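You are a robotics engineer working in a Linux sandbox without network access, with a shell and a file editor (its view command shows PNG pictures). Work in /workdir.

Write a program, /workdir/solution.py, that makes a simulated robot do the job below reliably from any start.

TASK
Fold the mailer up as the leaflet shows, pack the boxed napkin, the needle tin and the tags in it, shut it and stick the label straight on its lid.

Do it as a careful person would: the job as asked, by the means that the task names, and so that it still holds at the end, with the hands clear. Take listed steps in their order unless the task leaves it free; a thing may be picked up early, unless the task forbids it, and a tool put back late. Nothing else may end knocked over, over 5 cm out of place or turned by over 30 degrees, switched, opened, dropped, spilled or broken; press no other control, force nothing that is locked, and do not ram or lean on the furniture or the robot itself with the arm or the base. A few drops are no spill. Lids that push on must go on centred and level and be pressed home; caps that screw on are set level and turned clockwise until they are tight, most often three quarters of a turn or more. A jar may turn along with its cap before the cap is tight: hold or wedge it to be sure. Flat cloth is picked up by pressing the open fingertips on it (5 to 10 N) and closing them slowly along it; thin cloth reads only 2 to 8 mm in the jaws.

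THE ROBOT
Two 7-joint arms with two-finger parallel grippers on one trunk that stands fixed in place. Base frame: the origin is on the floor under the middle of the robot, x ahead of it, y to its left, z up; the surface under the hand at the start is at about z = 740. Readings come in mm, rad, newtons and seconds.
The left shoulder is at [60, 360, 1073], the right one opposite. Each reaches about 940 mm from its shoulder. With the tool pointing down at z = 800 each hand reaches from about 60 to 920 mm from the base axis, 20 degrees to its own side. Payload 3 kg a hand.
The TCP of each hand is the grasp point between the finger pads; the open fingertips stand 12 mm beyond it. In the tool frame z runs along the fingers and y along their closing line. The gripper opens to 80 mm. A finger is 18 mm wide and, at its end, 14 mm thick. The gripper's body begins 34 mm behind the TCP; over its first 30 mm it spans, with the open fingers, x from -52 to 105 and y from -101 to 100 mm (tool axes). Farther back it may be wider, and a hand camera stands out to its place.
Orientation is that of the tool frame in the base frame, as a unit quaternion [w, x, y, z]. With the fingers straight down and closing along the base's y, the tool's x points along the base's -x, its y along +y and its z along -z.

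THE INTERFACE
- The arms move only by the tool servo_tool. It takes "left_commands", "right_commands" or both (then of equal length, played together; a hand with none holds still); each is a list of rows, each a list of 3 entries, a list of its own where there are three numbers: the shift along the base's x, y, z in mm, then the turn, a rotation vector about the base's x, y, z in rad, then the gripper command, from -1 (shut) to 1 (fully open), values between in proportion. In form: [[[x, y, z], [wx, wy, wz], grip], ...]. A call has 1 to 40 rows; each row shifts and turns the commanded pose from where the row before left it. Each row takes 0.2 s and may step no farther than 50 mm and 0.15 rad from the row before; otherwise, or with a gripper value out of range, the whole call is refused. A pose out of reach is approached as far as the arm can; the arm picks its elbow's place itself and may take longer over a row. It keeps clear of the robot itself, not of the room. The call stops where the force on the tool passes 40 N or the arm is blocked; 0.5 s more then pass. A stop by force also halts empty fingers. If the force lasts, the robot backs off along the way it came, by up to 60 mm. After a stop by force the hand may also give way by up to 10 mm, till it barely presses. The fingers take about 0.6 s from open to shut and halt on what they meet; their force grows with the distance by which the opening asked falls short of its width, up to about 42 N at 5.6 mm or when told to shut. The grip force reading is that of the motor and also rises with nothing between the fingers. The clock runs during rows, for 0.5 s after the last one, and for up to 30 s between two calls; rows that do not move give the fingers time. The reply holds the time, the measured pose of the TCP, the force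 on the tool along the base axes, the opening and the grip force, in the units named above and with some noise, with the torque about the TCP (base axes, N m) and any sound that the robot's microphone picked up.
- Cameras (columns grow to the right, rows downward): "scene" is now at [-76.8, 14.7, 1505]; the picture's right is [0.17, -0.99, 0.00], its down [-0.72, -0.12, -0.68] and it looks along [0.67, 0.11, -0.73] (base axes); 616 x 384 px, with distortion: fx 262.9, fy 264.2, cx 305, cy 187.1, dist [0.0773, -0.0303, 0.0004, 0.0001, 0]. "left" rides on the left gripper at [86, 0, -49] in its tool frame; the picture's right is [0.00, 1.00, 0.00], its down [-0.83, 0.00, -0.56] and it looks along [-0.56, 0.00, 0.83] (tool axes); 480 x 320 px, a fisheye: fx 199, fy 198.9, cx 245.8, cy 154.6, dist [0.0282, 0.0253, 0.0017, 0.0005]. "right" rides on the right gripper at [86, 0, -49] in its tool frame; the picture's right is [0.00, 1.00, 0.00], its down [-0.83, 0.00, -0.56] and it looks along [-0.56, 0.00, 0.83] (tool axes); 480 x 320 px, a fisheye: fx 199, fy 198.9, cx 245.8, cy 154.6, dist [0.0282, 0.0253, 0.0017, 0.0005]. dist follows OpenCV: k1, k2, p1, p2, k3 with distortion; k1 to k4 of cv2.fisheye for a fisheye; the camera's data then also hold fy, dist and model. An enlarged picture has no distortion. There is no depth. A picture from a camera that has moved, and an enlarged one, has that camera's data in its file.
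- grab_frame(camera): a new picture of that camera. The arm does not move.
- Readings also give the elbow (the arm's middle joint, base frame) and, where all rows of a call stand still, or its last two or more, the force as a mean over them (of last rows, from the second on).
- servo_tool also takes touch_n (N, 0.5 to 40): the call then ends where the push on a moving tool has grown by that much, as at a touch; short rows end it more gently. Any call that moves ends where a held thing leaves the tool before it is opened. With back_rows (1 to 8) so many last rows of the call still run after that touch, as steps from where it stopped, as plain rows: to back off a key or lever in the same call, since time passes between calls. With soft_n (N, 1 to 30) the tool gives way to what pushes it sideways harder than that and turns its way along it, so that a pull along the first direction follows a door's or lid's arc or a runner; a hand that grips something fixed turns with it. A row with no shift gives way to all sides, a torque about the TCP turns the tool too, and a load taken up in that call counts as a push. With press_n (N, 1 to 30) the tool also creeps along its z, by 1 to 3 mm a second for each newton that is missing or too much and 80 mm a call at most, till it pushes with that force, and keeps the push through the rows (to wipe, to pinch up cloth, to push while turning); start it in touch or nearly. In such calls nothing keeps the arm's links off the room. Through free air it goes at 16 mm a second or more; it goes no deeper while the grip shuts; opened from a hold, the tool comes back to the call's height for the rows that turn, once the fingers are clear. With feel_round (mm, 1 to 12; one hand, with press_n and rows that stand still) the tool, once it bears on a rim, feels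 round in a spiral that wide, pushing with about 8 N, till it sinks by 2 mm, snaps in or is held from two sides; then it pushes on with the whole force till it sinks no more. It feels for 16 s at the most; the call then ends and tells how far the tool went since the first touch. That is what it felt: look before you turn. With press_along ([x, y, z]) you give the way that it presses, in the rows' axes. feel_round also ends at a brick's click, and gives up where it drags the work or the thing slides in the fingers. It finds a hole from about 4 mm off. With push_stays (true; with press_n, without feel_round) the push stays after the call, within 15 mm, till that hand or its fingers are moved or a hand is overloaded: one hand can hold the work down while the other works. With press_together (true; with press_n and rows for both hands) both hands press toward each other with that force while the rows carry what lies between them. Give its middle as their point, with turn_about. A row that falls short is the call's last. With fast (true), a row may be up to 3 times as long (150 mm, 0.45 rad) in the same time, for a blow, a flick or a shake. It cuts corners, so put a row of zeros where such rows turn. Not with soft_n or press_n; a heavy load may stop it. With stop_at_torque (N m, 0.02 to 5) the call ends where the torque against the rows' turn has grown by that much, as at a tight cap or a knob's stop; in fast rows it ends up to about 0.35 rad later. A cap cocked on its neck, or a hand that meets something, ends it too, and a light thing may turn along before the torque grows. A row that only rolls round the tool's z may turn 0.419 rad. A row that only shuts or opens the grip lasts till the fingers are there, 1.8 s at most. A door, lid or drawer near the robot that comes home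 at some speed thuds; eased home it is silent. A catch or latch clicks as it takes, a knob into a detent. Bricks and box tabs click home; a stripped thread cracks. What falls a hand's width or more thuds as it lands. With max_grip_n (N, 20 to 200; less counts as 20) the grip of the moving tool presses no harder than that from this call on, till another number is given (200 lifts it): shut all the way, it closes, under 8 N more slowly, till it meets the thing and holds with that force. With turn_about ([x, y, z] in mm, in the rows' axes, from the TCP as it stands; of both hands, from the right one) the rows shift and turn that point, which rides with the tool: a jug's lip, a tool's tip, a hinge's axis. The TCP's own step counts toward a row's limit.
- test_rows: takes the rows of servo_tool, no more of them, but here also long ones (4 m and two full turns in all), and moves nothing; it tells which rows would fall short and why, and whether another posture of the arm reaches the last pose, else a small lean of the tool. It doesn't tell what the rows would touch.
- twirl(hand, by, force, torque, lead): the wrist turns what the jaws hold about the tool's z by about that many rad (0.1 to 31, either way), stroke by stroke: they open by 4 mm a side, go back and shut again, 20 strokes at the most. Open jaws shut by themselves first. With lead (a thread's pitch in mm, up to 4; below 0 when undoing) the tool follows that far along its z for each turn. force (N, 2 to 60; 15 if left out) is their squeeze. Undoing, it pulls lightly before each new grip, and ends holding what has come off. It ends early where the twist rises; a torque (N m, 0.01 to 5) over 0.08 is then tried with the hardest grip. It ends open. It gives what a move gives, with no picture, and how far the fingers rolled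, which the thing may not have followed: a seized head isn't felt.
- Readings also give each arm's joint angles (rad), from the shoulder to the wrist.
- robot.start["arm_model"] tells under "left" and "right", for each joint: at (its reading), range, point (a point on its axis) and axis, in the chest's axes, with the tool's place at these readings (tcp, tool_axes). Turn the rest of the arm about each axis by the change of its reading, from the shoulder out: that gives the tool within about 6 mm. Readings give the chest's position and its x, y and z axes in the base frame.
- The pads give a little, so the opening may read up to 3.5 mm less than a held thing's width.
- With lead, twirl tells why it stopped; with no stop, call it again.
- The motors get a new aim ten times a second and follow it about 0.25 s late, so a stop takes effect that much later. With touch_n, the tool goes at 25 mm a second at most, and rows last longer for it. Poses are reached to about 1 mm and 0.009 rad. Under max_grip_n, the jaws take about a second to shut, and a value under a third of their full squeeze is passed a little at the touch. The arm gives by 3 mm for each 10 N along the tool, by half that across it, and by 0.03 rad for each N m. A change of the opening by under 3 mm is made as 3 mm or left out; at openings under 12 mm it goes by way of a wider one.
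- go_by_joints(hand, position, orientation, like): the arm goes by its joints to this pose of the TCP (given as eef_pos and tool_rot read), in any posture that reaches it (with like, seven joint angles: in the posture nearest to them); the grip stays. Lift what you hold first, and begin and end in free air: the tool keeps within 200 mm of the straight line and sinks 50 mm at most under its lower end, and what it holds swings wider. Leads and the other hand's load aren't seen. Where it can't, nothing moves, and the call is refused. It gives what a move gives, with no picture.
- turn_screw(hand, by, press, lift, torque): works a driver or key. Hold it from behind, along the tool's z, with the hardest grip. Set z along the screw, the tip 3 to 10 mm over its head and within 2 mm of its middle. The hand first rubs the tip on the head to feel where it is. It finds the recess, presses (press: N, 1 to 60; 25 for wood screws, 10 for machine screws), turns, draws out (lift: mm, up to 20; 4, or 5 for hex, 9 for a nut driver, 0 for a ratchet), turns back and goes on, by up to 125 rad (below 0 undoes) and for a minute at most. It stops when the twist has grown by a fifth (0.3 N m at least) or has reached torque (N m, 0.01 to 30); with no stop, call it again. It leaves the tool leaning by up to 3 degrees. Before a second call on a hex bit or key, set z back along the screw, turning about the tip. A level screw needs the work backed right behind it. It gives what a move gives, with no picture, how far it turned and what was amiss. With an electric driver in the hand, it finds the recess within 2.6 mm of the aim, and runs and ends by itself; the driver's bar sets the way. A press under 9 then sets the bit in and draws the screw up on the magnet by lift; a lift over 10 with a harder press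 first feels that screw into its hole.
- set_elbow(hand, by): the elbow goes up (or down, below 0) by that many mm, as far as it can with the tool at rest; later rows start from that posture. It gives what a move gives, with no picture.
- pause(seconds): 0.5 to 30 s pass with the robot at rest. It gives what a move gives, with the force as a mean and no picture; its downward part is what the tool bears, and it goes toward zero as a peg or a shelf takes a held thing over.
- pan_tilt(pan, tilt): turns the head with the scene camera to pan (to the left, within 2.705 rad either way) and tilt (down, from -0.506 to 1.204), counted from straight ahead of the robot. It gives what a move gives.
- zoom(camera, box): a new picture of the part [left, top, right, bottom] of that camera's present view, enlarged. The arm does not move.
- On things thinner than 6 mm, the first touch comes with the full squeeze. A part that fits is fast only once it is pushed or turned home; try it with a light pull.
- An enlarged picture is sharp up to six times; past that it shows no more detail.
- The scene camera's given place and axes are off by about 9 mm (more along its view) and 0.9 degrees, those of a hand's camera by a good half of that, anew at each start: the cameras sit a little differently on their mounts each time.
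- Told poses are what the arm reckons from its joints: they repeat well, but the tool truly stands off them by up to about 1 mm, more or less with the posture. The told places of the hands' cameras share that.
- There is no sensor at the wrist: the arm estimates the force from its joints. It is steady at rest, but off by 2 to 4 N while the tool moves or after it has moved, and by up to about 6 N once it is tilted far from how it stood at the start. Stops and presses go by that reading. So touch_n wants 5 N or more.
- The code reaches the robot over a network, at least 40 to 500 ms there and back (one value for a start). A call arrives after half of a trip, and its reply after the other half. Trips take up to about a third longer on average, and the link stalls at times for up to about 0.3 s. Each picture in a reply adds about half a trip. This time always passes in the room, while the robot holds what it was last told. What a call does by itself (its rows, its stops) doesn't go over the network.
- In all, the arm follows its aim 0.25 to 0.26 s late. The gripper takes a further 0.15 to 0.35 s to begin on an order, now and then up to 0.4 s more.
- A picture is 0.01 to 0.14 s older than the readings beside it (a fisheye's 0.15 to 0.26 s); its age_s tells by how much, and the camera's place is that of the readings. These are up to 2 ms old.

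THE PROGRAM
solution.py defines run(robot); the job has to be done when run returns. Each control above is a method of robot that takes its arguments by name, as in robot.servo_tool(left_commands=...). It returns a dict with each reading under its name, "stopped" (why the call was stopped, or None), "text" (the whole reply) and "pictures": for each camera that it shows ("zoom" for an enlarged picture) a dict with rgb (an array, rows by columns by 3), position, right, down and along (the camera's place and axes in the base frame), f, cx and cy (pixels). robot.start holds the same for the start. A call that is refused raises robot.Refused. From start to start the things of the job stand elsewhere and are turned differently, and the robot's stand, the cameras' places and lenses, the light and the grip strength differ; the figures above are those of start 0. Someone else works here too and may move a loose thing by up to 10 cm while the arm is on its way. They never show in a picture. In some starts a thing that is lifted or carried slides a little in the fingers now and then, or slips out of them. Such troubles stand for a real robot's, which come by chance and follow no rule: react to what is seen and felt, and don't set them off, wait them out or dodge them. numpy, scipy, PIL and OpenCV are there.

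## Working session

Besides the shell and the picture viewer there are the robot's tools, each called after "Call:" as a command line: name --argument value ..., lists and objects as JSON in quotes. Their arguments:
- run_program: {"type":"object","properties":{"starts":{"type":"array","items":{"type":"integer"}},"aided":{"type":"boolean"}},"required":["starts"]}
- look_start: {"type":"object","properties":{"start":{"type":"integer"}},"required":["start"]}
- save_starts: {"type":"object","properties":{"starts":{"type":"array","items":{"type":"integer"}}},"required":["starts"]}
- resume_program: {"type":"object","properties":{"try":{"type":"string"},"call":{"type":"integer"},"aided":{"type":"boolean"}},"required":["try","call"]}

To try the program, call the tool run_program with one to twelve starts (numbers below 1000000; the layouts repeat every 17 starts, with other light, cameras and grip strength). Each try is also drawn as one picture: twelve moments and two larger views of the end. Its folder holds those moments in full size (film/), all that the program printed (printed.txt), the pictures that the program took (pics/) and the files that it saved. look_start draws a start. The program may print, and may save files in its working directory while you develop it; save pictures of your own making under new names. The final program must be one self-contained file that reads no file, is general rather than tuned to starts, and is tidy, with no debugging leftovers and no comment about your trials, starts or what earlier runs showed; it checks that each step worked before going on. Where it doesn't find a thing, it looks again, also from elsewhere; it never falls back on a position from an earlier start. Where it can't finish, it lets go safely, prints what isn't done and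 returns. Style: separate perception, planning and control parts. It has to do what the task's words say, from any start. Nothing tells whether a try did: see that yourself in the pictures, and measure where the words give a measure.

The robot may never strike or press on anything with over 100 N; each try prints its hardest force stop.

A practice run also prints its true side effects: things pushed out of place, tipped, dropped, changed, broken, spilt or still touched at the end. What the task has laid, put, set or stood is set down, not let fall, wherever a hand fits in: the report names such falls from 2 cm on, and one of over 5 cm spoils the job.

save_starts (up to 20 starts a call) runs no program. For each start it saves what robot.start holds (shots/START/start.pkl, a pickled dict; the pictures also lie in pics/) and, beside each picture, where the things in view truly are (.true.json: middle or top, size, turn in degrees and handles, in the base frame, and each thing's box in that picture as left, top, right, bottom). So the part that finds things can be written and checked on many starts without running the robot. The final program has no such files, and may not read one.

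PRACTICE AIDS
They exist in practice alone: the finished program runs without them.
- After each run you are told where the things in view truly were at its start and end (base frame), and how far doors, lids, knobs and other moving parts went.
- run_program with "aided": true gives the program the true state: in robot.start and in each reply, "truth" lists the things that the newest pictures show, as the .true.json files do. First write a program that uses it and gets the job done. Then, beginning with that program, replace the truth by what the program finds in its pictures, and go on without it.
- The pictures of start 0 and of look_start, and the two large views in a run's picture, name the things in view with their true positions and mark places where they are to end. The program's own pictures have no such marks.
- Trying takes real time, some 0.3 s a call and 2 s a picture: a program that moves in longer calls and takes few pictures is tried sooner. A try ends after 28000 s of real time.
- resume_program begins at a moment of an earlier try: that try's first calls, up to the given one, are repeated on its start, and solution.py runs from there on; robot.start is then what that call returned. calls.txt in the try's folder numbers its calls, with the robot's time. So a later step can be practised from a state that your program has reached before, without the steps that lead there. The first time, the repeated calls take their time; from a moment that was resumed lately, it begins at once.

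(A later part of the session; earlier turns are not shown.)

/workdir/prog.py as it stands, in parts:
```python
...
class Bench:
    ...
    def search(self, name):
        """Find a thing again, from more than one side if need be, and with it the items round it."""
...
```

Call:
run_program --starts '[0,10]' --aided true

```text
start 0: the program ran to its end; ended at 1052 s after 573 calls; force stops 0; side effects: none; picture: runs/088_start0/film.png
truly, at the start (base frame, mm): mailer middle [513.0, 305.0, 741.0], turned -132.0 degrees; boxed napkin middle [731.0, -139.0, 754.0], turned 103.0 degrees; mailer inside top [516.0, 302.0, 743.0], turned -132.0 degrees; needle tin middle [819.0, -171.0, 754.0], turned 96.0 degrees; tags middle [801.0, -77.0, 754.0], turned 105.0 degrees; label middle [637.0, -156.0, 821.0], turned 101.0 degrees; mailer left outer wall middle [594.0, 395.0, 741.0], turned to -0.0 degrees (shut 90.0, open 0.0); mailer left back ear middle [647.0, 329.0, 741.0], turned to 0.0 degrees (shut 90.0, open 0.0); mailer left wall top middle [618.0, 421.0, 741.0], turned to -0.0 degrees (shut 90.0, open 0.0); mailer left front ear middle [524.0, 440.0, 741.0], turned to -0.0 degrees (shut 90.0, open 0.0); mailer left inner wall middle [642.0, 447.0, 741.0], turned to -0.0 degrees (shut 90.0, open 0.0); mailer back wall middle [576.0, 248.0, 741.0], turned to -0.0 degrees (shut 90.0, open 0.0); label feeder middle [593.0, -165.0, 783.0], turned 101.0 degrees; mailer front wall middle [451.0, 360.0, 741.0], turned to 0.0 degrees (shut 90.0, open 0.0); mailer left lid wing middle [704.0, 268.0, 741.0], turned to 0.0 degrees (shut 90.0, open 0.0); mailer lid middle [637.0, 193.0, 741.0], turned to -0.0 degrees (shut 90.0, open 0.0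)
truly, at the end (base frame, mm): mailer middle [529.0, 208.0, 741.0], turned -90.0 degrees; boxed napkin middle [731.0, -139.0, 754.0], turned 103.0 degrees; mailer inside top [533.0, 208.0, 743.0], turned -90.0 degrees; needle tin middle [819.0, -171.0, 754.0], turned 96.0 degrees; tags middle [801.0, -77.0, 754.0], turned 105.0 degrees; label middle [637.0, -156.0, 821.0], turned 101.0 degrees; label feeder middle [593.0, -165.0, 783.0], turned 101.0 degrees; mailer left wall top middle [529.0, 293.0, 806.0], turned to 92.1 degrees (shut 90.0, open 0.0); mailer left outer wall middle [529.0, 296.0, 774.0], turned to 89.6 degrees (shut 90.0, open 0.0); mailer left inner wall middle [529.0, 289.0, 775.0], turned to 87.3 degrees (shut 90.0, open 0.0); mailer left back ear middle [559.0, 293.0, 773.0], turned to 89.4 degrees (shut 90.0, open 0.0); mailer left lid wing middle [630.0, 284.0, 833.0], turned to 90.8 degrees (shut 90.0, open 0.0); order board middle [687.0, -147.0, 743.0], turned 101.0 degrees; mailer front wall middle [478.0, 208.0, 774.0], turned to 90.9 degrees (shut 90.0, open 0.0)
truly, parts that move: mailer left outer wall turns from 90 (shut) to 0 (open) degrees: -0 at the start, -3.5 to 90.4 on the way, 89.6 at the end; mailer left back ear turns from 90 (shut) to 0 (open) degrees: 0 at the start, -44.8 to 151.9 on the way, 89.4 at the end; mailer left wall top turns from 90 (shut) to 0 (open) degrees: -0 at the start, -0.8 to 94.9 on the way, 92.1 at the end; mailer left front ear turns from 90 (shut) to 0 (open) degrees: -0 at the start, -36.6 to 164.6 on the way, 89.5 at the end; mailer left inner wall turns from 90 (shut) to 0 (open) degrees: -0 at the start, -26.6 to 152.9 on the way, 87.3 at the end; mailer back wall turns from 90 (shut) to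 0 (open) degrees: -0 at the start, -0.1 to 152.3 on the way, 88.8 at the end; mailer front wall turns from 90 (shut) to 0 (open) degrees: 0 at the start, 0 to 150.6 on the way, 90.9 at the end; mailer left lid wing turns from 90 (shut) to 0 (open) degrees: 0 at the start, 0 to 168.9 on the way, 90.8 at the end
Trying to lock the right wall: a hand was held back.
Trying to lock the right wall: a hand was held back.
Trying to lock the right wall: the fingers missed the card.
Trying to lock the right wall: the fingers missed the card.
FAILED right_side
end r1342 F91 B89 L-86 T66 lo90 lt92 li87 lfe90 lbe89 lw91 rt49 ri-10 rfe57 rbe91 rw95

start 10: the program ran to its end; ended at 1032 s after 620 calls; force stops 8, the hardest at 48 N; side effects: none; picture: runs/088_start10/film.png
truly, at the start (base frame, mm): mailer middle [453.0, 136.0, 741.0], turned -86.0 degrees; boxed napkin middle [512.0, -239.0, 754.0], turned -173.0 degrees; mailer inside top [457.0, 136.0, 743.0], turned -86.0 degrees; needle tin middle [553.0, -155.0, 754.0], turned -180.0 degrees; tags middle [457.0, -163.0, 754.0], turned -171.0 degrees; label middle [521.0, -334.0, 821.0], turned -175.0 degrees; mailer back wall middle [537.0, 142.0, 741.0], turned to -0.0 degrees (shut 90.0, open 0.0); mailer lid middle [619.0, 149.0, 741.0], turned to -0.0 degrees (shut 90.0, open 0.0); label feeder middle [525.0, -379.0, 783.0], turned -175.0 degrees; mailer left lid wing middle [611.0, 249.0, 741.0], turned to 0.0 degrees (shut 90.0, open 0.0); mailer left back ear middle [527.0, 250.0, 741.0], turned to 0.0 degrees (shut 90.0, open 0.0); mailer right lid wing middle [626.0, 48.0, 741.0], turned to 0.0 degrees (shut 90.0, open 0.0); mailer right back ear middle [544.0, 35.0, 741.0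], turned to 0.0 degrees (shut 90.0, open 0.0); mailer tuck flap middle [698.0, 155.0, 741.0], turned to -0.0 degrees (shut 90.0, open 0.0); mailer left outer wall middle [444.0, 257.0, 741.0], turned to -0.0 degrees (shut 90.0, open 0.0); mailer right outer wall middle [462.0, 15.0, 741.0], turned to -0.0 degrees (shut 90.0, open 0.0)
truly, at the end (base frame, mm): mailer middle [536.0, 205.0, 741.0], turned -89.0 degrees; boxed napkin middle [512.0, -239.0, 754.0], turned -173.0 degrees; mailer inside top [540.0, 205.0, 743.0], turned -89.0 degrees; needle tin middle [553.0, -155.0, 754.0], turned -180.0 degrees; tags middle [457.0, -163.0, 754.0], turned -171.0 degrees; label middle [521.0, -334.0, 821.0], turned -175.0 degrees; label feeder middle [525.0, -379.0, 783.0], turned -175.0 degrees; order board middle [516.0, -283.0, 743.0], turned -175.0 degrees; mailer left wall top middle [534.0, 332.0, 795.0], turned to 69.8 degrees (shut 90.0, open 0.0); mailer left inner wall middle [534.0, 308.0, 821.0], turned to 13.9 degrees (shut 90.0, open 0.0); mailer left outer wall middle [534.0, 314.0, 767.0], turned to 51.5 degrees (shut 90.0, open 0.0); mailer left front ear middle [506.0, 288.0, 773.0], turned to 93.0 degrees (shut 90.0, open 0.0); mailer left back ear middle [571.0, 291.0, 777.0], turned to 88.7 degrees (shut 90.0, open 0.0); mailer left lid wing middle [654.0, 284.0, 821.0], turned to 90.3 degrees (shut 90.0, open 0.0); teal stitched napkin middle [686.0, 702.0, 741.0], its own corners [[818.0, 581.0, 741.0], [809.0, 825.0, 742.0], [562.0, 818.0, 741.0], [571.0, 575.0, 743.0]], 100% lying open; mailer front wall middle [485.0, 204.0, 774.0], turned to 89.6 degrees (shut 90.0, open 0.0)
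truly, parts that move: mailer back wall turns from 90 (shut) to 0 (open) degrees: -0 at the start, -0.1 to 145.4 on the way, 76.3 at the end; mailer lid turns from 90 (shut) to 0 (open) degrees: -0 at the start, -140 to 3 on the way, -85.2 at the end; mailer left lid wing turns from 90 (shut) to 0 (open) degrees: 0 at the start, 0 to 171.6 on the way, 90.3 at the end; mailer left back ear turns from 90 (shut) to 0 (open) degrees: 0 at the start, -21.2 to 150.7 on the way, 88.7 at the end; mailer right lid wing turns from 90 (shut) to 0 (open) degrees: 0 at the start, 0 to 172 on the way, 93.4 at the end; mailer right back ear turns from 90 (shut) to 0 (open) degrees: 0 at the start, -9.1 to 149.7 on the way, 87.7 at the end; mailer tuck flap turns from 90 (shut) to 0 (open) degrees: -0 at the start, -0 to 115 on the way, 66.2 at the end; mailer left outer wall turns from 90 (shut) to 0 (open) degrees: -0 at the start, -1.4 to 90.4 on the way, 51.5 at the end
Trying to crease the right inner wall: the right inner is not folded.
Trying to lock the left wall: the left tab did not click home.
Trying to lock the left wall: a move was stopped: stopped in row 10 (left hand): the force on the tool passed its limit at 46 N (the readings are from after the stop); the commanded pose is now the measured one.
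Trying to lock the left wall: a move was stopped: stopped in row 10 (left hand): the force on the tool passed its limit at 42 N (the readings are from after the stop); the commanded pose is now the measured one.
Trying to lock the left wall: a move was stopped: stopped in row 11 (left hand): the force on the tool passed its limit at 48 N (the readings are from after the stop); the commanded pose is now the measured one.
FAILED left_side
end r1376 F90 B76 L-85 T66 lo52 lt70 li14 lfe93 lbe89 lw90 rt7 ri83 rfe55 rbe88 rw93
```

```bash
cd /workdir && cat > L.sh <<'E'
#!/bin/sh
# L.sh run from_step [n lines] [width]
awk -v s="$2" '$0 ~ "==== begin "s {p=1} p' /workdir/runs/$1*/log.txt | grep -v '^  swing' | sed -e 's/  */ /g' | head -${3:-60} | cut -c1-${4:-190}
E
chmod +x L.sh; grep -E "^==|TROUBLE|STOP" runs/088_start0/log.txt | grep -v begin | cut -c1-200; ./L.sh 088_start0 left_side 75
```

```text
== survey t45.1 r34 (512,306,-133)  
== left_inner_wall t141.1 r147 (486,209,-93) lt10 li90 
== right_inner_wall t204.6 r230 (490,209,-93) li90 rt5 ri91 
== wings t314.1 r355 (488,212,-93) li90 lw101 ri91 rw104 
== tuck_flap t412.0 r454 (479,195,-35) T67 li89 lw101 ri86 rw103 
== front_and_back t558.4 r631 (518,223,-35) F90 B83 L-90 T67 li89 lfe-18 lbe-24 lw90 rfe-18 rw103 
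== right_ears t657.4 r767 (516,216,-66) F89 lt6 li84 lfe-18 lbe-20 lw90 ri86 rfe57 rbe92 rw95 
== left_ears t750.2 r894 (504,223,-103) F72 B68 li84 lfe97 lbe90 rt4 ri86 rfe57 rbe92 
   STOP _side:1879 stopped in row 9 (left hand): the held thing left the tool; the comman
== left_side t878.5 r1138 (529,210,-90) F91 L-89 lo90 lt93 li86 lfe90 lbe89 lw91 rfe57 rbe91 
  TROUBLE ('a hand was held back',) ['perform:2176', 'right_side:1893', '_side:1875', '_raise_wall:1846', 'go:1368'] F85 B88 L-89 T66 lo90 lt93 li86 lfe89 lbe89 lw91 ro16 rt127 ri-59 rfe61 rbe91 rw95
  TROUBLE ('a hand was held back',) ['perform:2173', 'withdraw:1654', 'let_go:1644', 'grip:1380', 'go:1368'] F88 B89 L-89 T66 lo90 lt93 li86 lfe89 lbe89 lw91 ro4 rt61 rfe57 rbe91 rw95
  TROUBLE ('the fingers missed the card',) ['perform:2176', 'right_side:1893', '_side:1875', '_raise_wall:1845', 'pinch:1641'] F91 B89 L-86 T66 lo90 lt92 li87 lfe90 lbe89 lw91 rt51 ri-10 rfe57 rbe91 r
  TROUBLE ('the fingers missed the card',) ['perform:2176', 'right_side:1893', '_side:1875', '_raise_wall:1845', 'pinch:1641'] F91 B89 L-86 T66 lo90 lt92 li87 lfe90 lbe89 lw91 rt49 ri-10 rfe57 rbe91 r
==== begin left_side
 hover:1470 t752 l at(-149,-38,175) lag(-1,-1,0) F(3,-2,-2) w32 r at(237,17,175) lag(0,-1,0) F(-1,1,1) w40 | F72 lt6 li84 lfe97 lbe90 rt4 ri86 rfe57 rbe92
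 hover:1476 t757 l at(-160,0,175) lag(0,0,0) F(1,-3,-1) w50 | F72 B68 L-86 T67 lt6 li84 lfe97 lbe90 lw90
 SEE see:1537 1 (504,226,-103) sup 167 mis 0.00 err[1.3 3.8] yaw0.5 li90/84 lw95/90 T65/67 F75/72 B68/68 L-87/-86 lfe83/97 lbe94/90
 approach:1484 t760 l at(-160,-1,106) lag(0,-1,0) F(1,-4,0) w50 | F72 B68 L-86 T67 lt6 li84 lfe97 lbe90 lw90
 SEE see:1537 1 (504,226,-103) sup 119 mis 0.02 err[1.5 3.7] yaw0.4 li90/84 lw90/90 T66/67 F75/72 B68/68 L-87/-86 lfe83/97 lbe94/90
 approach:1486 t763 l at(-160,0,81) lag(0,0,0) F(0,-2,-1) w50 | F72 B68 L-86 T67 lt6 li84 lfe97 lbe90 lw90
 take_hold:1678 t765 l at(-160,0,37) lag(0,0,1) F(-2,-3,0) w50 | F72 B68 L-86 lt6 li84 lfe97 lbe90 lw90 rbe92
 pinch:1639 t767 l at(-160,-1,37) lag(0,0,0) F(-2,-3,0) w3 | F72 B68 L-86 lt6 li84 lfe97 lbe90 lw90 rbe92
 slide:1672 t769 l at(-146,-8,37) lag(0,-1,1) F(-1,-2,-1) w3 | F73 B68 L-86 lt6 li84 lfe97 lbe90 lw90 rbe92
 let_go:1644 t772 l at(-160,-1,37) lag(-1,-1,1) F(-1,-2,-1) w50 | F73 B68 L-86 lt6 li84 lfe97 lbe90 lw90 rbe92
 let_go:1645 t773 l at(-159,-1,81) lag(0,-1,0) F(0,-2,-1) w50 | F73 B68 L-86 T67 lt6 li84 lfe97 lbe90 lw90
 hover:1464 t775 l at(-159,0,175) lag(0,0,0) F(0,-2,-3) w50 | F73 B68 L-86 T67 lt6 li84 lfe97 lbe90 lw90
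 hover:1476 t780 l at(-160,22,175) lag(0,0,0) F(0,-4,-1) w50 r at(82,-68,186) lag(0,0,-1) F(1,-1,0) w50 | F73 lt6 li84 lfe97 lbe90 lw90 ri86 rfe57 rbe92
 SEE see:1537 2 (529,211,-91) sup 337 mis 0.01 err[0.6 1.9] yaw0.7 li92/84 ri91/86 lw94/90 F75/73 lfe87/97 lbe95/90 rfe73/57 rbe95/92
 approach:1484 t783 l at(-160,22,123) lag(0,0,1) F(-2,-3,-2) w50 r at(81,-68,120) lag(-1,0,0) F(2,0,0) w50 | F73 lt6 li84 lfe97 lbe90 ri86 rfe57 rbe92
 SEE see:1537 2 (529,210,-90) sup 220 mis 0.09 err[0.3 1.8] yaw0.4 li101/84 ri90/86 F76/73 lfe90/97 lbe95/90 rfe89/57 rbe94/92
 approach:1486 t787 l at(-161,22,98) lag(0,0,0) F(0,-2,-1) w50 r at(81,-67,95) lag(-1,0,0) F(1,0,-1) w50 | F73 lt6 li84 lfe97 lbe90 ri86 rfe57 rbe92
 _side:1867 t788 r at(48,-59,45) lag(0,0,0) F(1,-1,0) w50 | F73 lt6 li84 lfe97 lbe90 ri86 rfe57 rbe92
 _side:1868 t790 r at(48,-51,46) lag(0,0,0) F(-1,1,-1) w3 | F91 lt6 li84 lfe97 lbe90 ri86 rfe57 rbe91
 pinch:1639 t792 r at(48,-50,46) lag(0,0,0) F(0,1,0) w3 | F91 lt6 li84 lfe97 lbe90 ri86 rfe57 rbe91
 _side:1870 t793 r at(47,-50,46) lag(-1,0,3) F(3,0,7) w3 | F91 lt6 li84 lfe97 lbe90 ri86 rfe57 rbe91
 _erect_back:1832 t796 l at(-73,131,68) lag(0,0,0) F(-1,-2,-1) w50 | F91 B71 L-85 T66 lbe90 lw90 ri86 rfe57 rbe91
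 pinch:1639 t798 l at(-73,130,68) lag(0,0,0) F(-2,-3,-1) w3 | F91 B72 L-86 T66 lbe90 lw90 ri86 rfe57 rbe91
 _erect_back:1835 t801 l at(-73,111,72) lag(0,1,2) F(-2,-2,1) w3 | F91 B89 L-103 T66 lbe90 lw90 ri86 rfe57 rbe91
 _erect_back:1837 t805 l at(-73,116,71) lag(0,0,1) F(-1,-2,2) w3 | F91 B84 L-99 T66 lbe90 lw90 ri86 rfe57 rbe91
 _erect_back:1838 t807 l at(-73,116,70) lag(0,0,0) F(2,-1,-1) w40 | F91 B83 L-91 T66 lbe90 lw91 ri86 rfe57 rbe91
 _erect_back:1839 t809 l at(-73,116,140) lag(0,0,0) F(1,-2,-2) w40 | F91 B83 L-90 T66 lw91 rt4 ri86 rfe57 rbe91
 _raise_wall:1844 t812 l at(-160,22,38) lag(0,0,1) F(-2,-4,0) w50 | F91 B83 lt6 li84 lfe97 lbe90 rfe57 rbe91
 pinch:1639 t814 l at(-159,21,38) lag(2,-1,1) F(3,-4,-1) w3 | F91 B83 lt6 li84 lfe97 lbe90 rfe57 rbe91
 _raise_wall:1846 t820 l at(-108,22,106) lag(0,0,1) F(-1,-4,-4) w3 | F91 lo85 lt3 li-27 lfe97 lbe90 lw91 rfe57 rbe91
 _raise_wall:1848 t832 l at(-130,22,97) lag(0,0,1) F(3,-4,-3) w3 | F91 lo51 lt8 li30 lfe97 lbe89 lw91 rfe57 rbe91
 _raise_wall:1849 t835 l at(-130,22,145) lag(0,0,0) F(0,-3,-2) w40 | F91 B82 lt8 li14 lw91 rt4 ri86 rfe57 rbe91
 _side:1876 t837 l at(-210,6,98) lag(0,0,0) F(0,-2,0) w62 | F91 B82 lo47 lt8 li14 rt4 ri86 rfe57 rbe91
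 _side:1877 t843 l at(-76,7,79) lag(1,1,1) F(0,-3,2) w62 | F91 lo90 lt15 li70 lfe97 lbe90 lw91 rfe57 rbe91
 _side:1878 t847 l at(-67,7,30) lag(1,1,1) F(1,-4,1) w46 | F91 B82 lo88 lt17 li123 lfe95 lbe89 rfe57 rbe91
 ! _side:1879 ['stopped in row 9 (left hand): the held thing left the tool; the commanded pose is now the measured one']
 STOP _side:1879 stopped in row 9 (left hand): the held thing left the tool; the comman
 _side:1879 t853 l at(-82,6,29) lag(0,0,0) F(3,-2,1) w16 | F91 B83 lo90 lt50 li124 lfe90 lbe90 rfe57 rbe91
 _press_tab:1853 t858 l at(-87,7,24) lag(4,1,4) F(10,-5,9) w16 | F90 B83 lo90 lt75 li105 lfe90 lbe90 rfe57 rbe91
 ! _press_tab:1857 ['heard: click']
 _press_tab:1857 t860 l at(-87,8,23) lag(4,1,6) F(10,-8,14) w16 | F90 B84 lo90 lt82 li98 lfe90 lbe89 rfe57 rbe91
 _press_tab:1857 t861 l at(-87,8,22) lag(4,2,8) F(9,-8,17) w16 | F90 B88 lo90 lt95 li86 lfe89 lbe89 rfe57 rbe91
 _press_tab:1858 t863 l at(-88,6,23) lag(0,0,-1) F(3,-3,-3) w16 | F90 B88 lo90 lt95 li86 lfe90 lbe89 rfe57 rbe91
 _press_tab:1859 t865 l at(-88,7,21) lag(2,1,8) F(6,-9,17) w16 | F90 B88 lo90 lt95 li86 lfe90 lbe89 rfe57 rbe91
 _press_tab:1860 t867 l at(-87,7,24) lag(1,1,-1) F(4,-1,-3) w16 | F90 B88 lo90 lt95 li86 lfe90 lbe89 rfe57 rbe91
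 _side:1881 t870 l at(-89,6,104) lag(-2,0,0) F(0,-4,-2) w26 | F91 lo90 lt93 li86 lfe90 lbe89 lw91 rfe57 rbe91
 let_go:1644 t872 r at(49,-49,46) lag(1,1,3) F(0,-1,0) w40 | F91 lo90 lt93 li86 lfe90 lbe89 lw91 rfe57 rbe91
 let_go:1645 t874 r at(74,-50,80) lag(1,0,0) F(0,0,-2) w40 | F91 lo90 lt93 li86 lfe90 lbe89 lw91 rfe57 rbe91
 confirm:1594 t875 l at(-88,7,175) lag(-1,1,0) F(-1,-2,-3) w26 r at(74,-50,181) lag(1,0,0) F(1,0,-1) w40 | F91 L-89 lo90 lt93 li86 lfe90 lbe89 lw91 rfe57 rbe91
 LIKE confirm:1597 left outer 89.5 true 90 {89.5: 0, 0: -5179}
 LIKE confirm:1597 left top 89.5 true 93 {89.5: 0, 0: -235}
== left_side t878.5 r1138 (529,210,-90) F91 L-89 lo90 lt93 li86 lfe90 lbe89 lw91 rfe57 rbe91 
==== begin right_side
 hover:1470 t880 l at(-168,5,175) lag(-1,-1,0) F(1,-2,0) w26 r at(154,-50,181) lag(1,0,0) F(0,0,-2) w40 | lo90 lt93 li86 lfe90 lbe89 lw91 rt4 ri86 rfe57 rbe91
 hover:1476 t886 r at(160,22,175) lag(0,0,0) F(2,1,1) w50 l at(-81,-68,187) lag(0,-1,0) F(0,-3,0) w50 | F91 lo90 lt93 li86 lfe90 rt4 ri86 rfe57 rbe91 rw95
 SEE see:1537 2 (530,207,-91) sup 305 mis 0.03 err[1.2 1.3] yaw0.8 ri90/86 rw97/95 rfe91/57 rbe94/91
 approach:1484 t890 r at(161,22,123) lag(0,0,1) F(0,2,1) w50 l at(-82,-68,120) lag(0,0,0) F(1,-4,-2) w50 | F91 lo90 lt93 li86 lfe90 rt4 ri86 rfe57 rbe91 rw95
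 SEE see:1537 2 (529,207,-91) sup 288 mis 0.09 err[0.9 1.6] yaw0.9 ri89/86 rw97/95 rfe93/57 rbe94/91
 approach:1486 t893 r at(161,22,98) lag(0,0,0) F(0,0,1) w50 l at(-82,-68,95) lag(0,0,0) F(0,-3,-1) w50 | F91 lo90 lt93 li86 lfe90 rt4 ri86 rfe57 rbe91
 _side:1867 t894 l at(-48,-59,46) lag(0,0,0) F(-1,-5,0) w50 | F91 lo90 lt93 li86 lfe90 lbe89 rt4 ri86 rfe57 rbe91
 _side:1868 t897 l at(-49,-51,46) lag(-1,0,0) F(-1,-4,0) w3 | F91 lo90 lt93 li86 lfe90 lbe89 rt4 ri86 rfe57 rbe91
 pinch:1639 t898 l at(-48,-51,46) lag(0,0,0) F(-1,-4,0) w3 | F91 lo90 lt93 li86 lfe90 lbe89 rt4 ri86 rfe57 rbe91
 _side:1870 t899 l at(-48,-50,46) lag(0,0,3) F(0,-6,12) w3 | F91 lo90 lt93 li86 lfe90 lbe89 rt4 ri86 rfe57 rbe91
 _raise_wall:1844 t902 r at(160,22,38) lag(0,0,0) F(0,0,2) w50 | F91 lo90 lt93 li86 lfe90 rt4 ri86 rfe57 rbe91
 pinch:1639 t904 r at(161,22,38) lag(1,0,1) F(2,1,0) w3 | F91 lo90 lt93 li86 lfe90 rt4 ri86 rfe57 rbe91
 TROUBLE ('a hand was held back',) ['perform:2176', 'right_side:1893', '_side:1875', '_raise_wall:1846', 'go:1368'] F85 B88 L-89 T66 lo90 lt93 li86 lfe89 lbe89 lw91 ro16 rt127 ri-59 rfe61 rb
 _raise_wall:1846 t910 r at(126,30,107) lag(17,8,2) F(32,10,0) w13 | F85 lo90 lt93 li86 lfe89 ro16 rt127 ri-59 rfe61 rbe91
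 let_go:1644 t912 l at(-52,-51,46) lag(7,2,-4) F(-8,-7,9) w20 | F86 lo90 lt93 li86 lfe89 ro15 rt97 ri-59 rfe61 rbe91
 let_go:1645 t914 l at(-73,-51,80) lag(12,2,-7) F(1,-2,-1) w20 | F88 lo90 lt93 li86 lfe89 ro4 rt60 ri-16 rfe57 rbe91
 TROUBLE ('a hand was held back',) ['perform:2173', 'withdraw:1654', 'let_go:1644', 'grip:1380', 'go:1368'] F88 B89 L-89 T66 lo90 lt93 li86 lfe89 lbe89 lw91 ro4 rt61 rfe57 rbe91 rw95
 let_go:1644 t916 r at(108,21,106) lag(-17,-9,-1) F(2,-1,1) w18 | F88 B89 lo90 lt93 li86 lfe89 lbe89 rt61 rbe91
 let_go:1644 t917 l at(-73,-51,80) lag(0,0,0) F(-1,-2,-2) w20 | F88 B89 lo90 lt93 li86 lfe89 lbe89 rt61 rbe91
 let_go:1645 t918 l at(-98,-51,117) lag(0,-1,0) F(1,-3,-2) w20 | F88 lo90 lt93 li86 lfe89 ro2 rt61 rfe57 rbe91
 let_go:1644 t920 r at(108,21,106) lag(0,0,0) F(0,0,1) w18 | F88 lo90 lt93 li86 lfe89 ro2 rt61 rfe57 rbe91
```

```bash
cd /workdir && ./L.sh 088_start0 right_ears 62 170 | sed 's/ li[0-9]* / /; s/ lw[0-9]*//; s/ ri[0-9]*//;s/ lt[0-9]*//; s/ T6[0-9]//'; grep -c . runs/088_start0/log.txt
```

```text
==== beginght_ears
 hover:1470 t560 l at(-123,147,176) lag(0,0,0) F(-2,-2,0) w40 r at(21,-145,180) lag(0,-1,0) F(2,-1,-1) w44 | F90 B83 L-90 lfe-18 lbe-24 rfe-18 rw103
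 hover:1476 t569 l at(-160,0,175) lag(0,0,0) F(-1,-2,0) w50 | F90 B83 L-90 lfe-18 lbe-24
 SEE see:1537 1 (516,221,-36) sup 202 mis 0.00 err[1.1 2. ] yaw0.6 li97/89/90/67 F89/90 B85/83 L-91/-90 lfe-2/-18 lbe-24/-24
 approach:1484 t572 l at(-160,0,107) lag(0,0,0) F(-5,-1,1) w50 | F90 B83 L-90 lfe-18 lbe-24
 SEE see:1537 1 (516,221,-36) sup 157 mis 0.04 err[1.3 1.9] yaw0.5 li97/89/90/67 F88/90 B83/83 L-87/-90 lfe-19/-18 lbe-25/-24
 approach:1486 t575 l at(-159,0,82) lag(0,0,1) F(-3,-3,0) w50 | F90 B83 L-90 lfe-18 lbe-24
 take_hold:1678 t576 l at(-160,-1,37) lag(0,-1,1) F(-2,-2,1) w50 | F90 B83 L-90 lfe-18 lbe-24
 pinch:1639 t578 l at(-160,0,36) lag(0,0,0) F(-2,-1,0) w3 | F90 B83 L-90 lfe-18 lbe-24
 slide:1672 t582 l at(-139,56,36) lag(0,0,0) F(-2,-2,2) w3 | F90 B81 L-88 lfe-18 lbe-24
 _ears:1803 t584 l at(-166,0,35) lag(1,0,3) F(-4,-5,14) w3 | F90 B81 L-88 lo-2 lfe-18 lbe-24
 _ears:1809 t588 r at(117,63,138) lag(0,0,0) F(1,0,0) w76 | L-88 lo-2 lfe-18 lbe-24 rbe-24 rw103
 SEE see:1537 1 (508,206,-63) sup 192 mis 0.01 err[1.7 1.5] yaw0.2 li81/79/86 rw94/103/90 L-89/-88 lfe-25/-18 lbe-25/-24 rbe-21/-24
 _ears:1811 t592 r at(118,63,38) lag(1,0,0) F(3,1,0) w76 | lo-2 lfe-18 lbe-24 rt4 rbe-24 rw103
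 _ears:1812 t595 r at(117,22,38) lag(0,0,0) F(2,3,0) w62 | lo-2 lfe-18 lbe-24 rt4 rfe-18
 _ears:1813 t599 r at(56,19,38) lag(1,0,0) F(4,0,2) w63 | F90 B92 lfe-18 lbe-24 rbe90 rw95
 _ears:1814 t604 r at(25,46,38) lag(1,0,0) F(2,-1,0) w62 | F90 B64 L-87 lo-4 lfe-18 lbe-23 rbe156 rw95
 _ears:1816 t613 r at(57,19,38) lag(1,0,0) F(1,2,0) w62 | F90 B67 lo-3 lfe-18 lbe-23 rfe-18 rbe92
 _ears:1807 t615 r at(56,18,150) lag(1,-1,0) F(1,1,1) w62 | F90 B67 lo-3 lfe-18 lbe-23 rfe-18 rbe92 rw95
 _ears:1809 t620 r at(117,-64,138) lag(0,-1,0) F(1,1,1) w76 | F90 lo-3 lfe-18 lbe-23 rfe-18 rbe92
 SEE see:1537 1 (516,216,-66) sup 74 mis 0.04 err[ 8. -8.6] yaw3.3 li90/78/86 F88/90 lfe-25/-18 lbe-25/-23 rfe-17/-18 rbe90/92
 _ears:1811 t623 r at(117,-64,38) lag(0,0,0) F(2,1,1) w76 | lo-2 lfe-18 lbe-23 rt4 rfe-18 rbe92
 _ears:1812 t626 r at(117,-45,38) lag(0,0,0) F(-1,0,2) w16 | lo-2 lfe-18 lbe-23 rt4 rfe-4 rbe92
 _ears:1813 t630 r at(83,-19,38) lag(5,1,0) F(13,-2,3) w18 | F93 lfe-18 lbe-20 ro-2 rfe81 rbe92
 _ears:1814 t636 r at(53,-42,40) lag(14,4,2) F(29,3,9) w35 | F93 lfe-18 lbe-20 ro-2 rfe96 rbe92
 _ears:1816 t645 r at(71,-19,38) lag(1,0,0) F(3,0,1) w32 | F93 lfe-18 lbe-20 rfe102 rbe92
 _ears:1818 t647 r at(71,-20,150) lag(0,0,0) F(1,0,0) w32 | F89 lfe-18 lbe-20 rfe57 rbe92
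 _ears:1819 t649 l at(-159,0,36) lag(1,0,0) F(-2,-2,-1) w3 | F89 lfe-18 lbe-20 rfe57 rbe92
 let_go:1644 t651 l at(-159,0,36) lag(1,0,0) F(-2,-2,-1) w40 | F89 lfe-18 lbe-20 rfe57 rbe92
 let_go:1645 t652 l at(-160,0,81) lag(0,0,0) F(-1,-2,-1) w40 | F89 lfe-18 lbe-20 rfe57 rbe92
 confirm:1594 t654 l at(-159,0,175) lag(0,0,0) F(-1,-2,-1) w40 r at(71,-19,174) lag(0,0,-1) F(1,1,0) w32 | F89 lfe-18 lbe-20 rfe57 rbe92 rw95
 LIKE confirm:1597ght front ear 92 true 57 {92: 0, -25: -370}
 LIKE confirm:1597ght back ear 92 true 92 {92: 0, -25: -1208}
==ght_ears t657.4 r767 (516,216,-66) F89 lfe-18 lbe-20 ri86 rfe57 rbe92 rw95 
==== begin left_ears
 hover:1470 t659 l at(-233,32,175) lag(0,0,0) F(-1,-3,0) w40 r at(144,-52,175) lag(0,0,0) F(2,2,0) w32 | F89 lbe-20 rt5 rfe57 rbe92
 hover:1476 t664 r at(160,0,175) lag(0,0,0) F(0,1,0) w50 | F89 B76 L-87 rt5 rfe57 rbe92 rw95
 SEE see:1537 1 (514,218,-67) sup 238 mis 0.04 err[3.9 1.1] yaw0.9/86 rw94/95/67 F83/89 B75/76 L-87/-87 rfe82/57 rbe89/92
 approach:1484 t667 r at(160,0,106) lag(0,0,0) F(1,0,1) w50 | F89 B76 L-87 rt5 rfe57 rbe92 rw95
 SEE see:1537 1 (515,218,-67) sup 127 mis 0.12 err[3. 0.5] yaw0.9/86 rw95/95/67 F77/89 B76/76 L-88/-87 rfe88/57 rbe93/92
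 approach:1486 t670 r at(160,0,81) lag(0,0,0) F(0,1,2) w50 | F89 B76 L-87 rt5 rfe57 rbe92 rw95
 take_hold:1678 t671 r at(160,0,37) lag(0,0,1) F(1,1,1) w50 | F89 B76 L-87 rt5 rfe57 rbe92 rw95
 pinch:1639 t673 r at(160,0,36) lag(0,0,0) F(1,1,0) w3 | F89 B76 L-87 rt4 rfe57 rbe92 rw95
 slide:1672 t677 r at(108,-107,36) lag(0,0,0) F(1,0,0) w3 | F89 B76 L-86 rt4 rfe57 rbe92 rw95
 _ears:1803 t678 r at(166,0,34) lag(-1,0,3) F(-1,1,5) w3 | F89 B76 L-86 rfe57 rbe92 rw95
 _ears:1809 t683 l at(-117,64,138) lag(0,0,0) F(0,-1,-1) w76 | L-86 lbe-20 rfe57 rbe92 rw95
 SEE see:1537 1 (502,233,-105) sup 153 mis 0.01 err[1.6 0.5] yaw0.2 li87/84/78 rw97/95/90 L-88/-86 lbe-19/-20 rfe92/57 rbe90/92
 _ears:1811 t686 l at(-117,63,38) lag(0,0,0) F(1,-3,-1) w76 | lbe-20 rfe57 rbe92
 _ears:1812 t689 l at(-117,22,38) lag(0,0,0) F(1,0,0) w62 | lfe-18 rfe57 rbe92
 _ears:1813 t693 l at(-56,20,38) lag(0,0,0) F(-1,-3,0) w62 | F89 B90 lbe88 rfe57 rbe92
 _ears:1814 t698 l at(-24,46,39) lag(1,0,0) F(1,-3,-1) w62 | F89 B58 L-86 lbe152 rfe57 rbe92
 _ears:1816 t707 l at(-54,19,38) lag(1,0,0) F(2,-4,0) w62 | F89 B67 lfe-18 lbe90 rfe57 rbe92
 _ears:1807 t709 l at(-55,20,150) lag(1,0,0) F(-1,-4,2) w62 | F89 B67 lfe-18 lbe90 rfe57 rbe92
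 _ears:1809 t713 l at(-117,-64,138) lag(0,0,0) F(0,-3,0) w76 | lfe-18 lbe90 rfe57 rbe92
 SEE see:1537 1 (504,223,-103) sup 91 mis 0.01 err[-7.1 -2.9] yaw-2.1 li84/84/78 lfe-16/-18 lbe87/90 rfe92/57 rbe92/92
 _ears:1811 t717 l at(-117,-63,38) lag(0,0,0) F(-1,-3,0) w76 | F89 lfe-18 rfe57 rbe92
 _ears:1812 t720 l at(-116,-45,38) lag(1,0,0) F(1,-4,-1) w16 | lfe-5 lbe90 rfe57 rbe92
 _ears:1813 t724 l at(-83,-20,38) lag(-4,0,0) F(-11,-7,1) w17 | F93 lfe89 lbe90 rfe57 rbe92
 _ears:1814 t730 l at(-39,-47,38) lag(0,0,0) F(0,-1,0) w32 | F70 B67 lfe165 lbe90 rfe57 rbe92
 _ears:1816 t738 l at(-70,-20,38) lag(0,-1,0) F(1,-4,0) w32 | F72 lfe102 lbe90 rfe57 rbe92
 _ears:1818 t740 l at(-71,-20,150) lag(0,0,0) F(0,-3,-2) w32 | F72 lfe98 lbe90 rfe57 rbe92 rw95
 _ears:1819 t742 r at(159,0,36) lag(0,0,0) F(2,2,1) w3 | F72 lfe97 lbe90 rt4 rfe57 rbe92 rw95
498
```

```bash
cd /workdir && grep -n "def ear\b\|def ear" -A32 ops.py | head -90
```

```text
119:def ear_poses(W,sx,sy,z=38,r=32):
120-    w=62 if sy>0 else 32
121-    c=np.array([sx*85,sy*51.5,z]); u=lambda e:np.array([sx*cos(e),-sy*sin(e),0]); n=lambda e:np.array([sx*sin(e),sy*cos(e),0])
122-    P=lambda e,off=1.5,w=w if sy>0 else 16:W(c+r*u(e)+(off-w/2)*n(e),tool(sx*sy*(90-e)))+(G(w),)
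123-    def Q(e):
124-        k=np.interp(e,[90,130,172],[r-8.7,r-4,r-2]); p=c+k*u(e)+1.5*n(e)
125-        return W(p+[-sx*w/2,-sy*8.7,0],tool(0))+(G(w),)
126-    return P,Q
127:def ear(d,sx,sy,erect=False):
128-    h=HAND[sx]; P,Q=ear_poses(d.W,sx,sy)
129-    d.jgo(h,up(P(0,50,76),90),1); d.go(**{h:[up(P(0,50,76),85),P(0,50,76)]},step=20)
130-    d.go(**{h:[P(0,o,w) for o,w in ((42,68),(34,62),(26,62 if sy>0 else 46),(18,62 if sy>0 else 32))]+[P(0,10),P(0)]},step=5,say='0')
131-    d.go(**{h:[P(e) for e in range(10,91,10)]},ang=0.1,say='90')
132-    d.go(**{h:[Q(90)]*2+[Q(e) for e in range(98,180,8)]+[sh(d,Q(176),(0,sy*7,0))]},step=4,say='176'); d.pause(6)
133-    d.go(**{h:[Q(e) for e in (170,150,130,110,90)]},step=10,say='free')
134-    if erect:
135-        c=np.array([0,51.5,1.5]); v=np.array([sx*80,-21.5,36])
136-        E=lambda a,w:d.W(c+rx(a)@v,tool(0,0,8-a*0.6))+(G(w),)
137-        d.go(**{h:[E(0,40),E(0,20)]+[E(0,0)]*4},step=8,say='pinch'); d.go(**{h:[E(a,0) for a in (7,14,21,27)]},step=3,say='erect'); d.pause(4)
138-        d.go(**{h:[E(24,0),E(24,30),E(24,30),E(24,30)]},say='open')
139-    d.go(**{h:lift(d,h,90)},step=20)
140-def hold_inner(d,sg):
141-    d.frame(); d.jgo(HAND[sg],d.W([sg*159.5,0,150],tool(0))); grab(d,sg)
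142-def lean_inner(d,sg,a):
143-    d.go(**{HAND[sg]:[up(d.W(np.array([sg*159.5,0,1.5])+34.5*np.array([sg*sin(k),0,cos(k)]),tool(0,sg*k,0)),-4*k/12) for k in (a/2,a)]},ang=0.07,step=3)
144-def let_go(d,h,w=40,dz=110):
145-    p,R=d.cmd[h]; d.go(**{h:[(p,R,G(w))]*3+[(p-R[:,2]*45,R),(p-R[:,2]*45+[0,0,dz-45],R)]},step=20,say='let go')
146:def ears_r(d):
147-    d.go(right=(np.array([450,-50,950.]),d.cmd['right'][1]))
148-    hold_inner(d,-1); slide(d,'left',500,215,-65); lean_inner(d,-1,12); d.frame()
149-    ear(d,1,1); ear(d,1,-1); lean_inner(d,-1,-0.1); let_go(d,'left')
150:def ears_l(d):
151-    hold_inner(d,1); slide(d,'right',500,230,-105); lean_inner(d,1,12); d.frame()
152-    ear(d,-1,1,True); ear(d,-1,-1); lean_inner(d,1,-0.1); slide(d,'right',500,215,-90); let_go(d,'right')
153-def side_poses(W,sg,Y=6):
154-    corner=lambda a:np.array([88.2+72.1*cos(a),1.5+72.1*sin(a)])
155-    def pinch(a,lean,w=0,k=36):
156-        u,z=corner(a)+k*np.array([-sin(lean),cos(lean)]); return W([sg*u,22,z],tool(0,-sg*lean,0))+(G(w),)
157-    def outer(u,z,lean,w):
158-        """outer finger's pad edge at (u,z)"""
159-        return W([sg*u,Y,z],tool(0,sg*lean,0),(0,-sg*w/2,12))+(G(w),)
160-    def sweep(a,lean,off=0,w=80,deep=10):
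161-        u,z=corner(a)+1.5*np.array([cos(a)+sin(a),sin(a)-cos(a)])+[off,0]-deep*np.array([sin(lean),cos(lean)]); return outer(u,z,lean,w)
162-    return pinch,outer,sweep
163-def front_hold(W,sg,w=0,lean=34,z=46,a=90,X=48,back=0):
164-    Q=rx(90-a); R=Q@tool(sg*90,-sg*lean,0); return W(np.array([0,-51.5,1.5])+Q@np.array([-sg*X,0,z-1.5])-back*R[:,2],R)+(G(w),)
165-def side(d,sg):
166-    d.frame(); h,o=HAND[sg],HAND[-sg]; pinch,outer,sweep=side_poses(d.W,sg); H=lambda **k:front_hold(d.W,sg,**k)
167-    d.jgo(h,up(pinch(0,0,50),100),1); d.jgo(o,H(w=50,a=82,back=90),1)
168-    d.go(**{o:[H(w=50,a=82,back=80),H(w=50,a=82)],h:[up(pinch(0,0,50),90),pinch(0,0,50)]},step=20)
169-    d.go(**{h:[pinch(0,0)]*4},say='pinch')
170-    d.go(**{o:[H(w=30,a=84),H(w=20,a=86),H(w=10,a=88)]+[H(a=91)]*3+[up(H(a=91),-3)]},step=2,say='hold')
171-    d.go(**{h:[pinch(a,min(0,(40-a)*0.6)) for a in range(8,89,8)]},step=5,ang=0.07,say='up'); d.pause(8)
172-    d.go(**{h:[pinch(72,-15),pinch(54,0)]},step=5,ang=0.06,say='back')
173-    d.go(**{h:[pinch(54,0,w) for w in (20,40,40,40)]+[pinch(54,0,40,85)]},step=15,say='off')
174-    B=lambda u,z,w=62:outer(u+14+w,z,0,w)
175-    d.go(**{h:[B(165,140),B(165,98)]},step=20,say='behind')
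176-    d.go(**{h:[B(110,100),B(60,100),B(42,92),B(32,78)]},step=6,say='32')
177-    d.go(**{h:[B(31,60),B(31,50,52),B(31,40,46),B(31,29,45)]},step=4,say='down')
178-def lock(d,sg):
179-    d.frame(); h,o=HAND[sg],HAND[-sg]; pinch,outer,sweep=side_poses(d.W,sg)
180-    d.go(**{h:[outer(90,29,2,w) for w in np.linspace(45,15,7)]+[outer(90,29,2,15)]*2},say='15')
181-    C=lambda u,z,lean,w:d.W([sg*u,6,z],tool(0,sg*lean,0),(0,0,-34))+(G(w),)
182-    for z,l in ((65,2),(65,-9),(62,-9),(59,-9),(56,-9),(53,-9)): d.go(**{h:[C(84,z,l,15)]},step=1,ang=0.02,say=f'{z} {l}')
```

```bash
cd /workdir && cat > S.sh <<'E'
#!/bin/sh
# S.sh run: sighting errors by step
cat /workdir/runs/$1*/log.txt | python3 -c "
import sys,re
o=''
for l in sys.stdin:
    if l.startswith('==== begin'): print(o); o=l.split()[2][:12]+':'
    m=re.search(r'SEE \S+ (\d+) \S+ sup (\d+) mis (\S+) err\[\s*(\S+)\s+(\S+)\s*\] yaw(\S+)',l)
    if m: o+=' %sv%s(%.0f,%.0f,%s)'%(m[1],m[2],float(m[4]),float(m[5]),m[6])
print(o)"
E
chmod +x S.sh; ./S.sh 088_start0; ./S.sh 088_start10; grep -E "^==|TROUBLE|STOP" runs/088_start10/log.txt | grep -v begin | cut -c1-170
```

```text
survey: 1v182(21,-25,1.3) 3v359(2,3,0.0) 7v1263(0,1,0.5)
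left_inner_w: 2v355(-1,2,0.5) 2v294(0,1,0.5) 2v221(2,2,1.0) 2v318(-0,3,1.0) 2v197(-1,3,1.1)
right_inner_: 2v319(1,1,0.0) 2v143(1,0,0.1)
wings: 2v301(2,2,-0.1) 2v200(2,2,0.0) 1v92(1,4,1.0) 2v237(1,3,0.7)
tuck_flap: 1v188(1,2,0.4) 1v129(2,2,0.3) 2v176(4,2,0.7) 2v112(6,4,0.8) 3v248(3,2,0.5)
front_and_ba: 1v177(3,0,0.6) 1v131(3,0,0.6) 2v289(-0,1,0.1) 2v131(-0,0,0.2) 1v113(1,1,0.1)
right_ears: 1v202(1,2,0.6) 1v157(1,2,0.5) 1v192(2,2,0.2) 1v74(8,-9,3.3)
left_ears: 1v238(4,1,0.9) 1v127(3,0,0.9) 1v153(2,0,0.2) 1v91(-7,-3,-2.1)
left_side: 1v167(1,4,0.5) 1v119(2,4,0.4) 2v337(1,2,0.7) 2v220(0,2,0.4)
right_side: 2v305(1,1,0.8) 2v288(1,2,0.9) 2v361(1,0,0.8) 2v362(1,0,0.8) 2v264(2,-0,1.3) 2v243(1,2,0.6) 2v358(1,1,1.1) 2v358(1,1,1.1) 1v99(-0,3,1.2) 1v96(2,2,2.2) 2v181(0,2,1.3) 2v305(1,2,0.2) 2v283(1,2,0.4)

survey: 1v205(2,-10,-0.5) 3v448(-3,-1,-0.2) 7v1380(-1,0,-0.6)
left_inner_w: 2v373(-1,-0,-0.5) 2v325(-1,-0,-0.6) 2v279(-1,-0,-0.0) 2v342(-2,-1,0.0) 2v219(-0,-1,0.2)
right_inner_: 2v349(-0,0,-0.1) 2v165(-2,2,-0.3) 2v362(-1,0,-0.3) 2v376(-0,0,-0.3) 2v318(0,0,-0.2) 2v130(-1,1,-0.4) 3v269(-0,0,-0.3)
wings: 1v201(-2,-0,-0.4) 1v161(-2,0,-0.4) 2v336(-1,1,-0.6) 2v265(-0,1,-0.6) 1v95(-4,3,0.3)
tuck_flap: 1v216(0,0,0.2) 1v157(0,0,0.1) 2v198(-1,3,-0.0) 2v121(-1,4,-0.1)
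front_and_ba: 2v308(-1,0,-0.2) 2v164(-1,-1,-0.4) 1v132(-2,1,-0.8)
right_ears: 1v180(-4,1,-0.5) 1v152(-4,1,-0.3) 1v186(-2,0,-0.5) 1v74(7,-8,2.4)
left_ears: 1v208(0,1,0.2) 1v160(0,1,0.2) 1v141(-1,-1,-0.5) 1v74(-6,-6,-1.8) 2v239(-1,0,0.1)
left_side: 1v167(-3,-0,-0.3) 1v115(-2,-0,-0.3) 2v278(-1,-1,-0.3) 2v194(-2,-1,-0.5) 2v170(-1,-0,0.2) 2v227(-2,0,0.1) 2v300(-2,-1,-0.0) 2v289(-1,-1,0.0) 2v217(-2,-0,-0.2) 2v216(-2,-0,-0.2) 2v309(-2,-1,-0.4) 2v246(-1,-1,-0.3) 2v210(-3,-0,-0.6) 2v200(-6,0,-0.7) 2v280(-2,-1,-0.8) 2v250(-0,-1,-0.6)
== survey t39.4 r31 (453,135,-85)  
== left_inner_wall t121.8 r129 (489,205,-90) lt6 li90 
   STOP _lift:1726 stopped in row 10 (left hand): the force on the tool passed its limit 
  TROUBLE ('the right inner is not folded',) ['perform:2178', 'confirm:1598'] lt6 li90 rt9 ri2
== right_inner_wall t253.0 r293 (489,218,-90) li90 rt12 ri88 
== wings t373.0 r422 (467,215,-92) li86 lw103 ri88 rw104 
== tuck_flap t458.8 r518 (481,190,-35) T67 lw103 ri81 rw103 
   STOP _lift:1726 stopped in row 6 (left hand): the force on the tool passed its limit a
== front_and_back t572.8 r674 (487,196,-34) F89 B79 L-90 T67 li86 lfe-15 lbe-9 lw90 rfe-15 rw103 
== right_ears t661.8 r798 (515,215,-65) F89 B65 lt4 li84 lfe-15 lbe-8 ri81 rfe56 rbe88 
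== left_ears t745.8 r919 (502,229,-105) F73 B64 li84 lfe93 lbe89 rt7 ri83 rfe56 rbe88 
   STOP _press_tab:1853 stopped in row 14 (left hand): the held thing left the tool; the comma
  TROUBLE ('the left tab did not click home',) ['perform:2176', 'left_side:1890', '_side:1884'] F90 B81 L-90 T66 lo52 lt38 li61 lfe89 lbe87 lw90 rt7 ri83 rfe55 rbe88 rw93
   STOP _side:1878 stopped in row 10 (left hand): the force on the tool passed its limit 
   STOP _side:1878 stopped in row 16 (left hand): the force on the tool passed its limit 
  TROUBLE ('a move was stopped: stopped in row 10 (left hand): the force on the tool passed its limit at 46 N (the readings are from after the stop); the commanded pose i
   STOP _side:1878 stopped in row 10 (left hand): the force on the tool passed its limit 
   STOP _side:1878 stopped in row 16 (left hand): the force on the tool passed its limit 
  TROUBLE ('a move was stopped: stopped in row 10 (left hand): the force on the tool passed its limit at 42 N (the readings are from after the stop); the commanded pose i
   STOP _side:1878 stopped in row 11 (left hand): the force on the tool passed its limit 
   STOP _side:1878 stopped in row 17 (left hand): the force on the tool passed its limit 
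  TROUBLE ('a move was stopped: stopped in row 11 (left hand): the force on the tool passed its limit at 48 N (the readings are from after the stop); the commanded pose i
```

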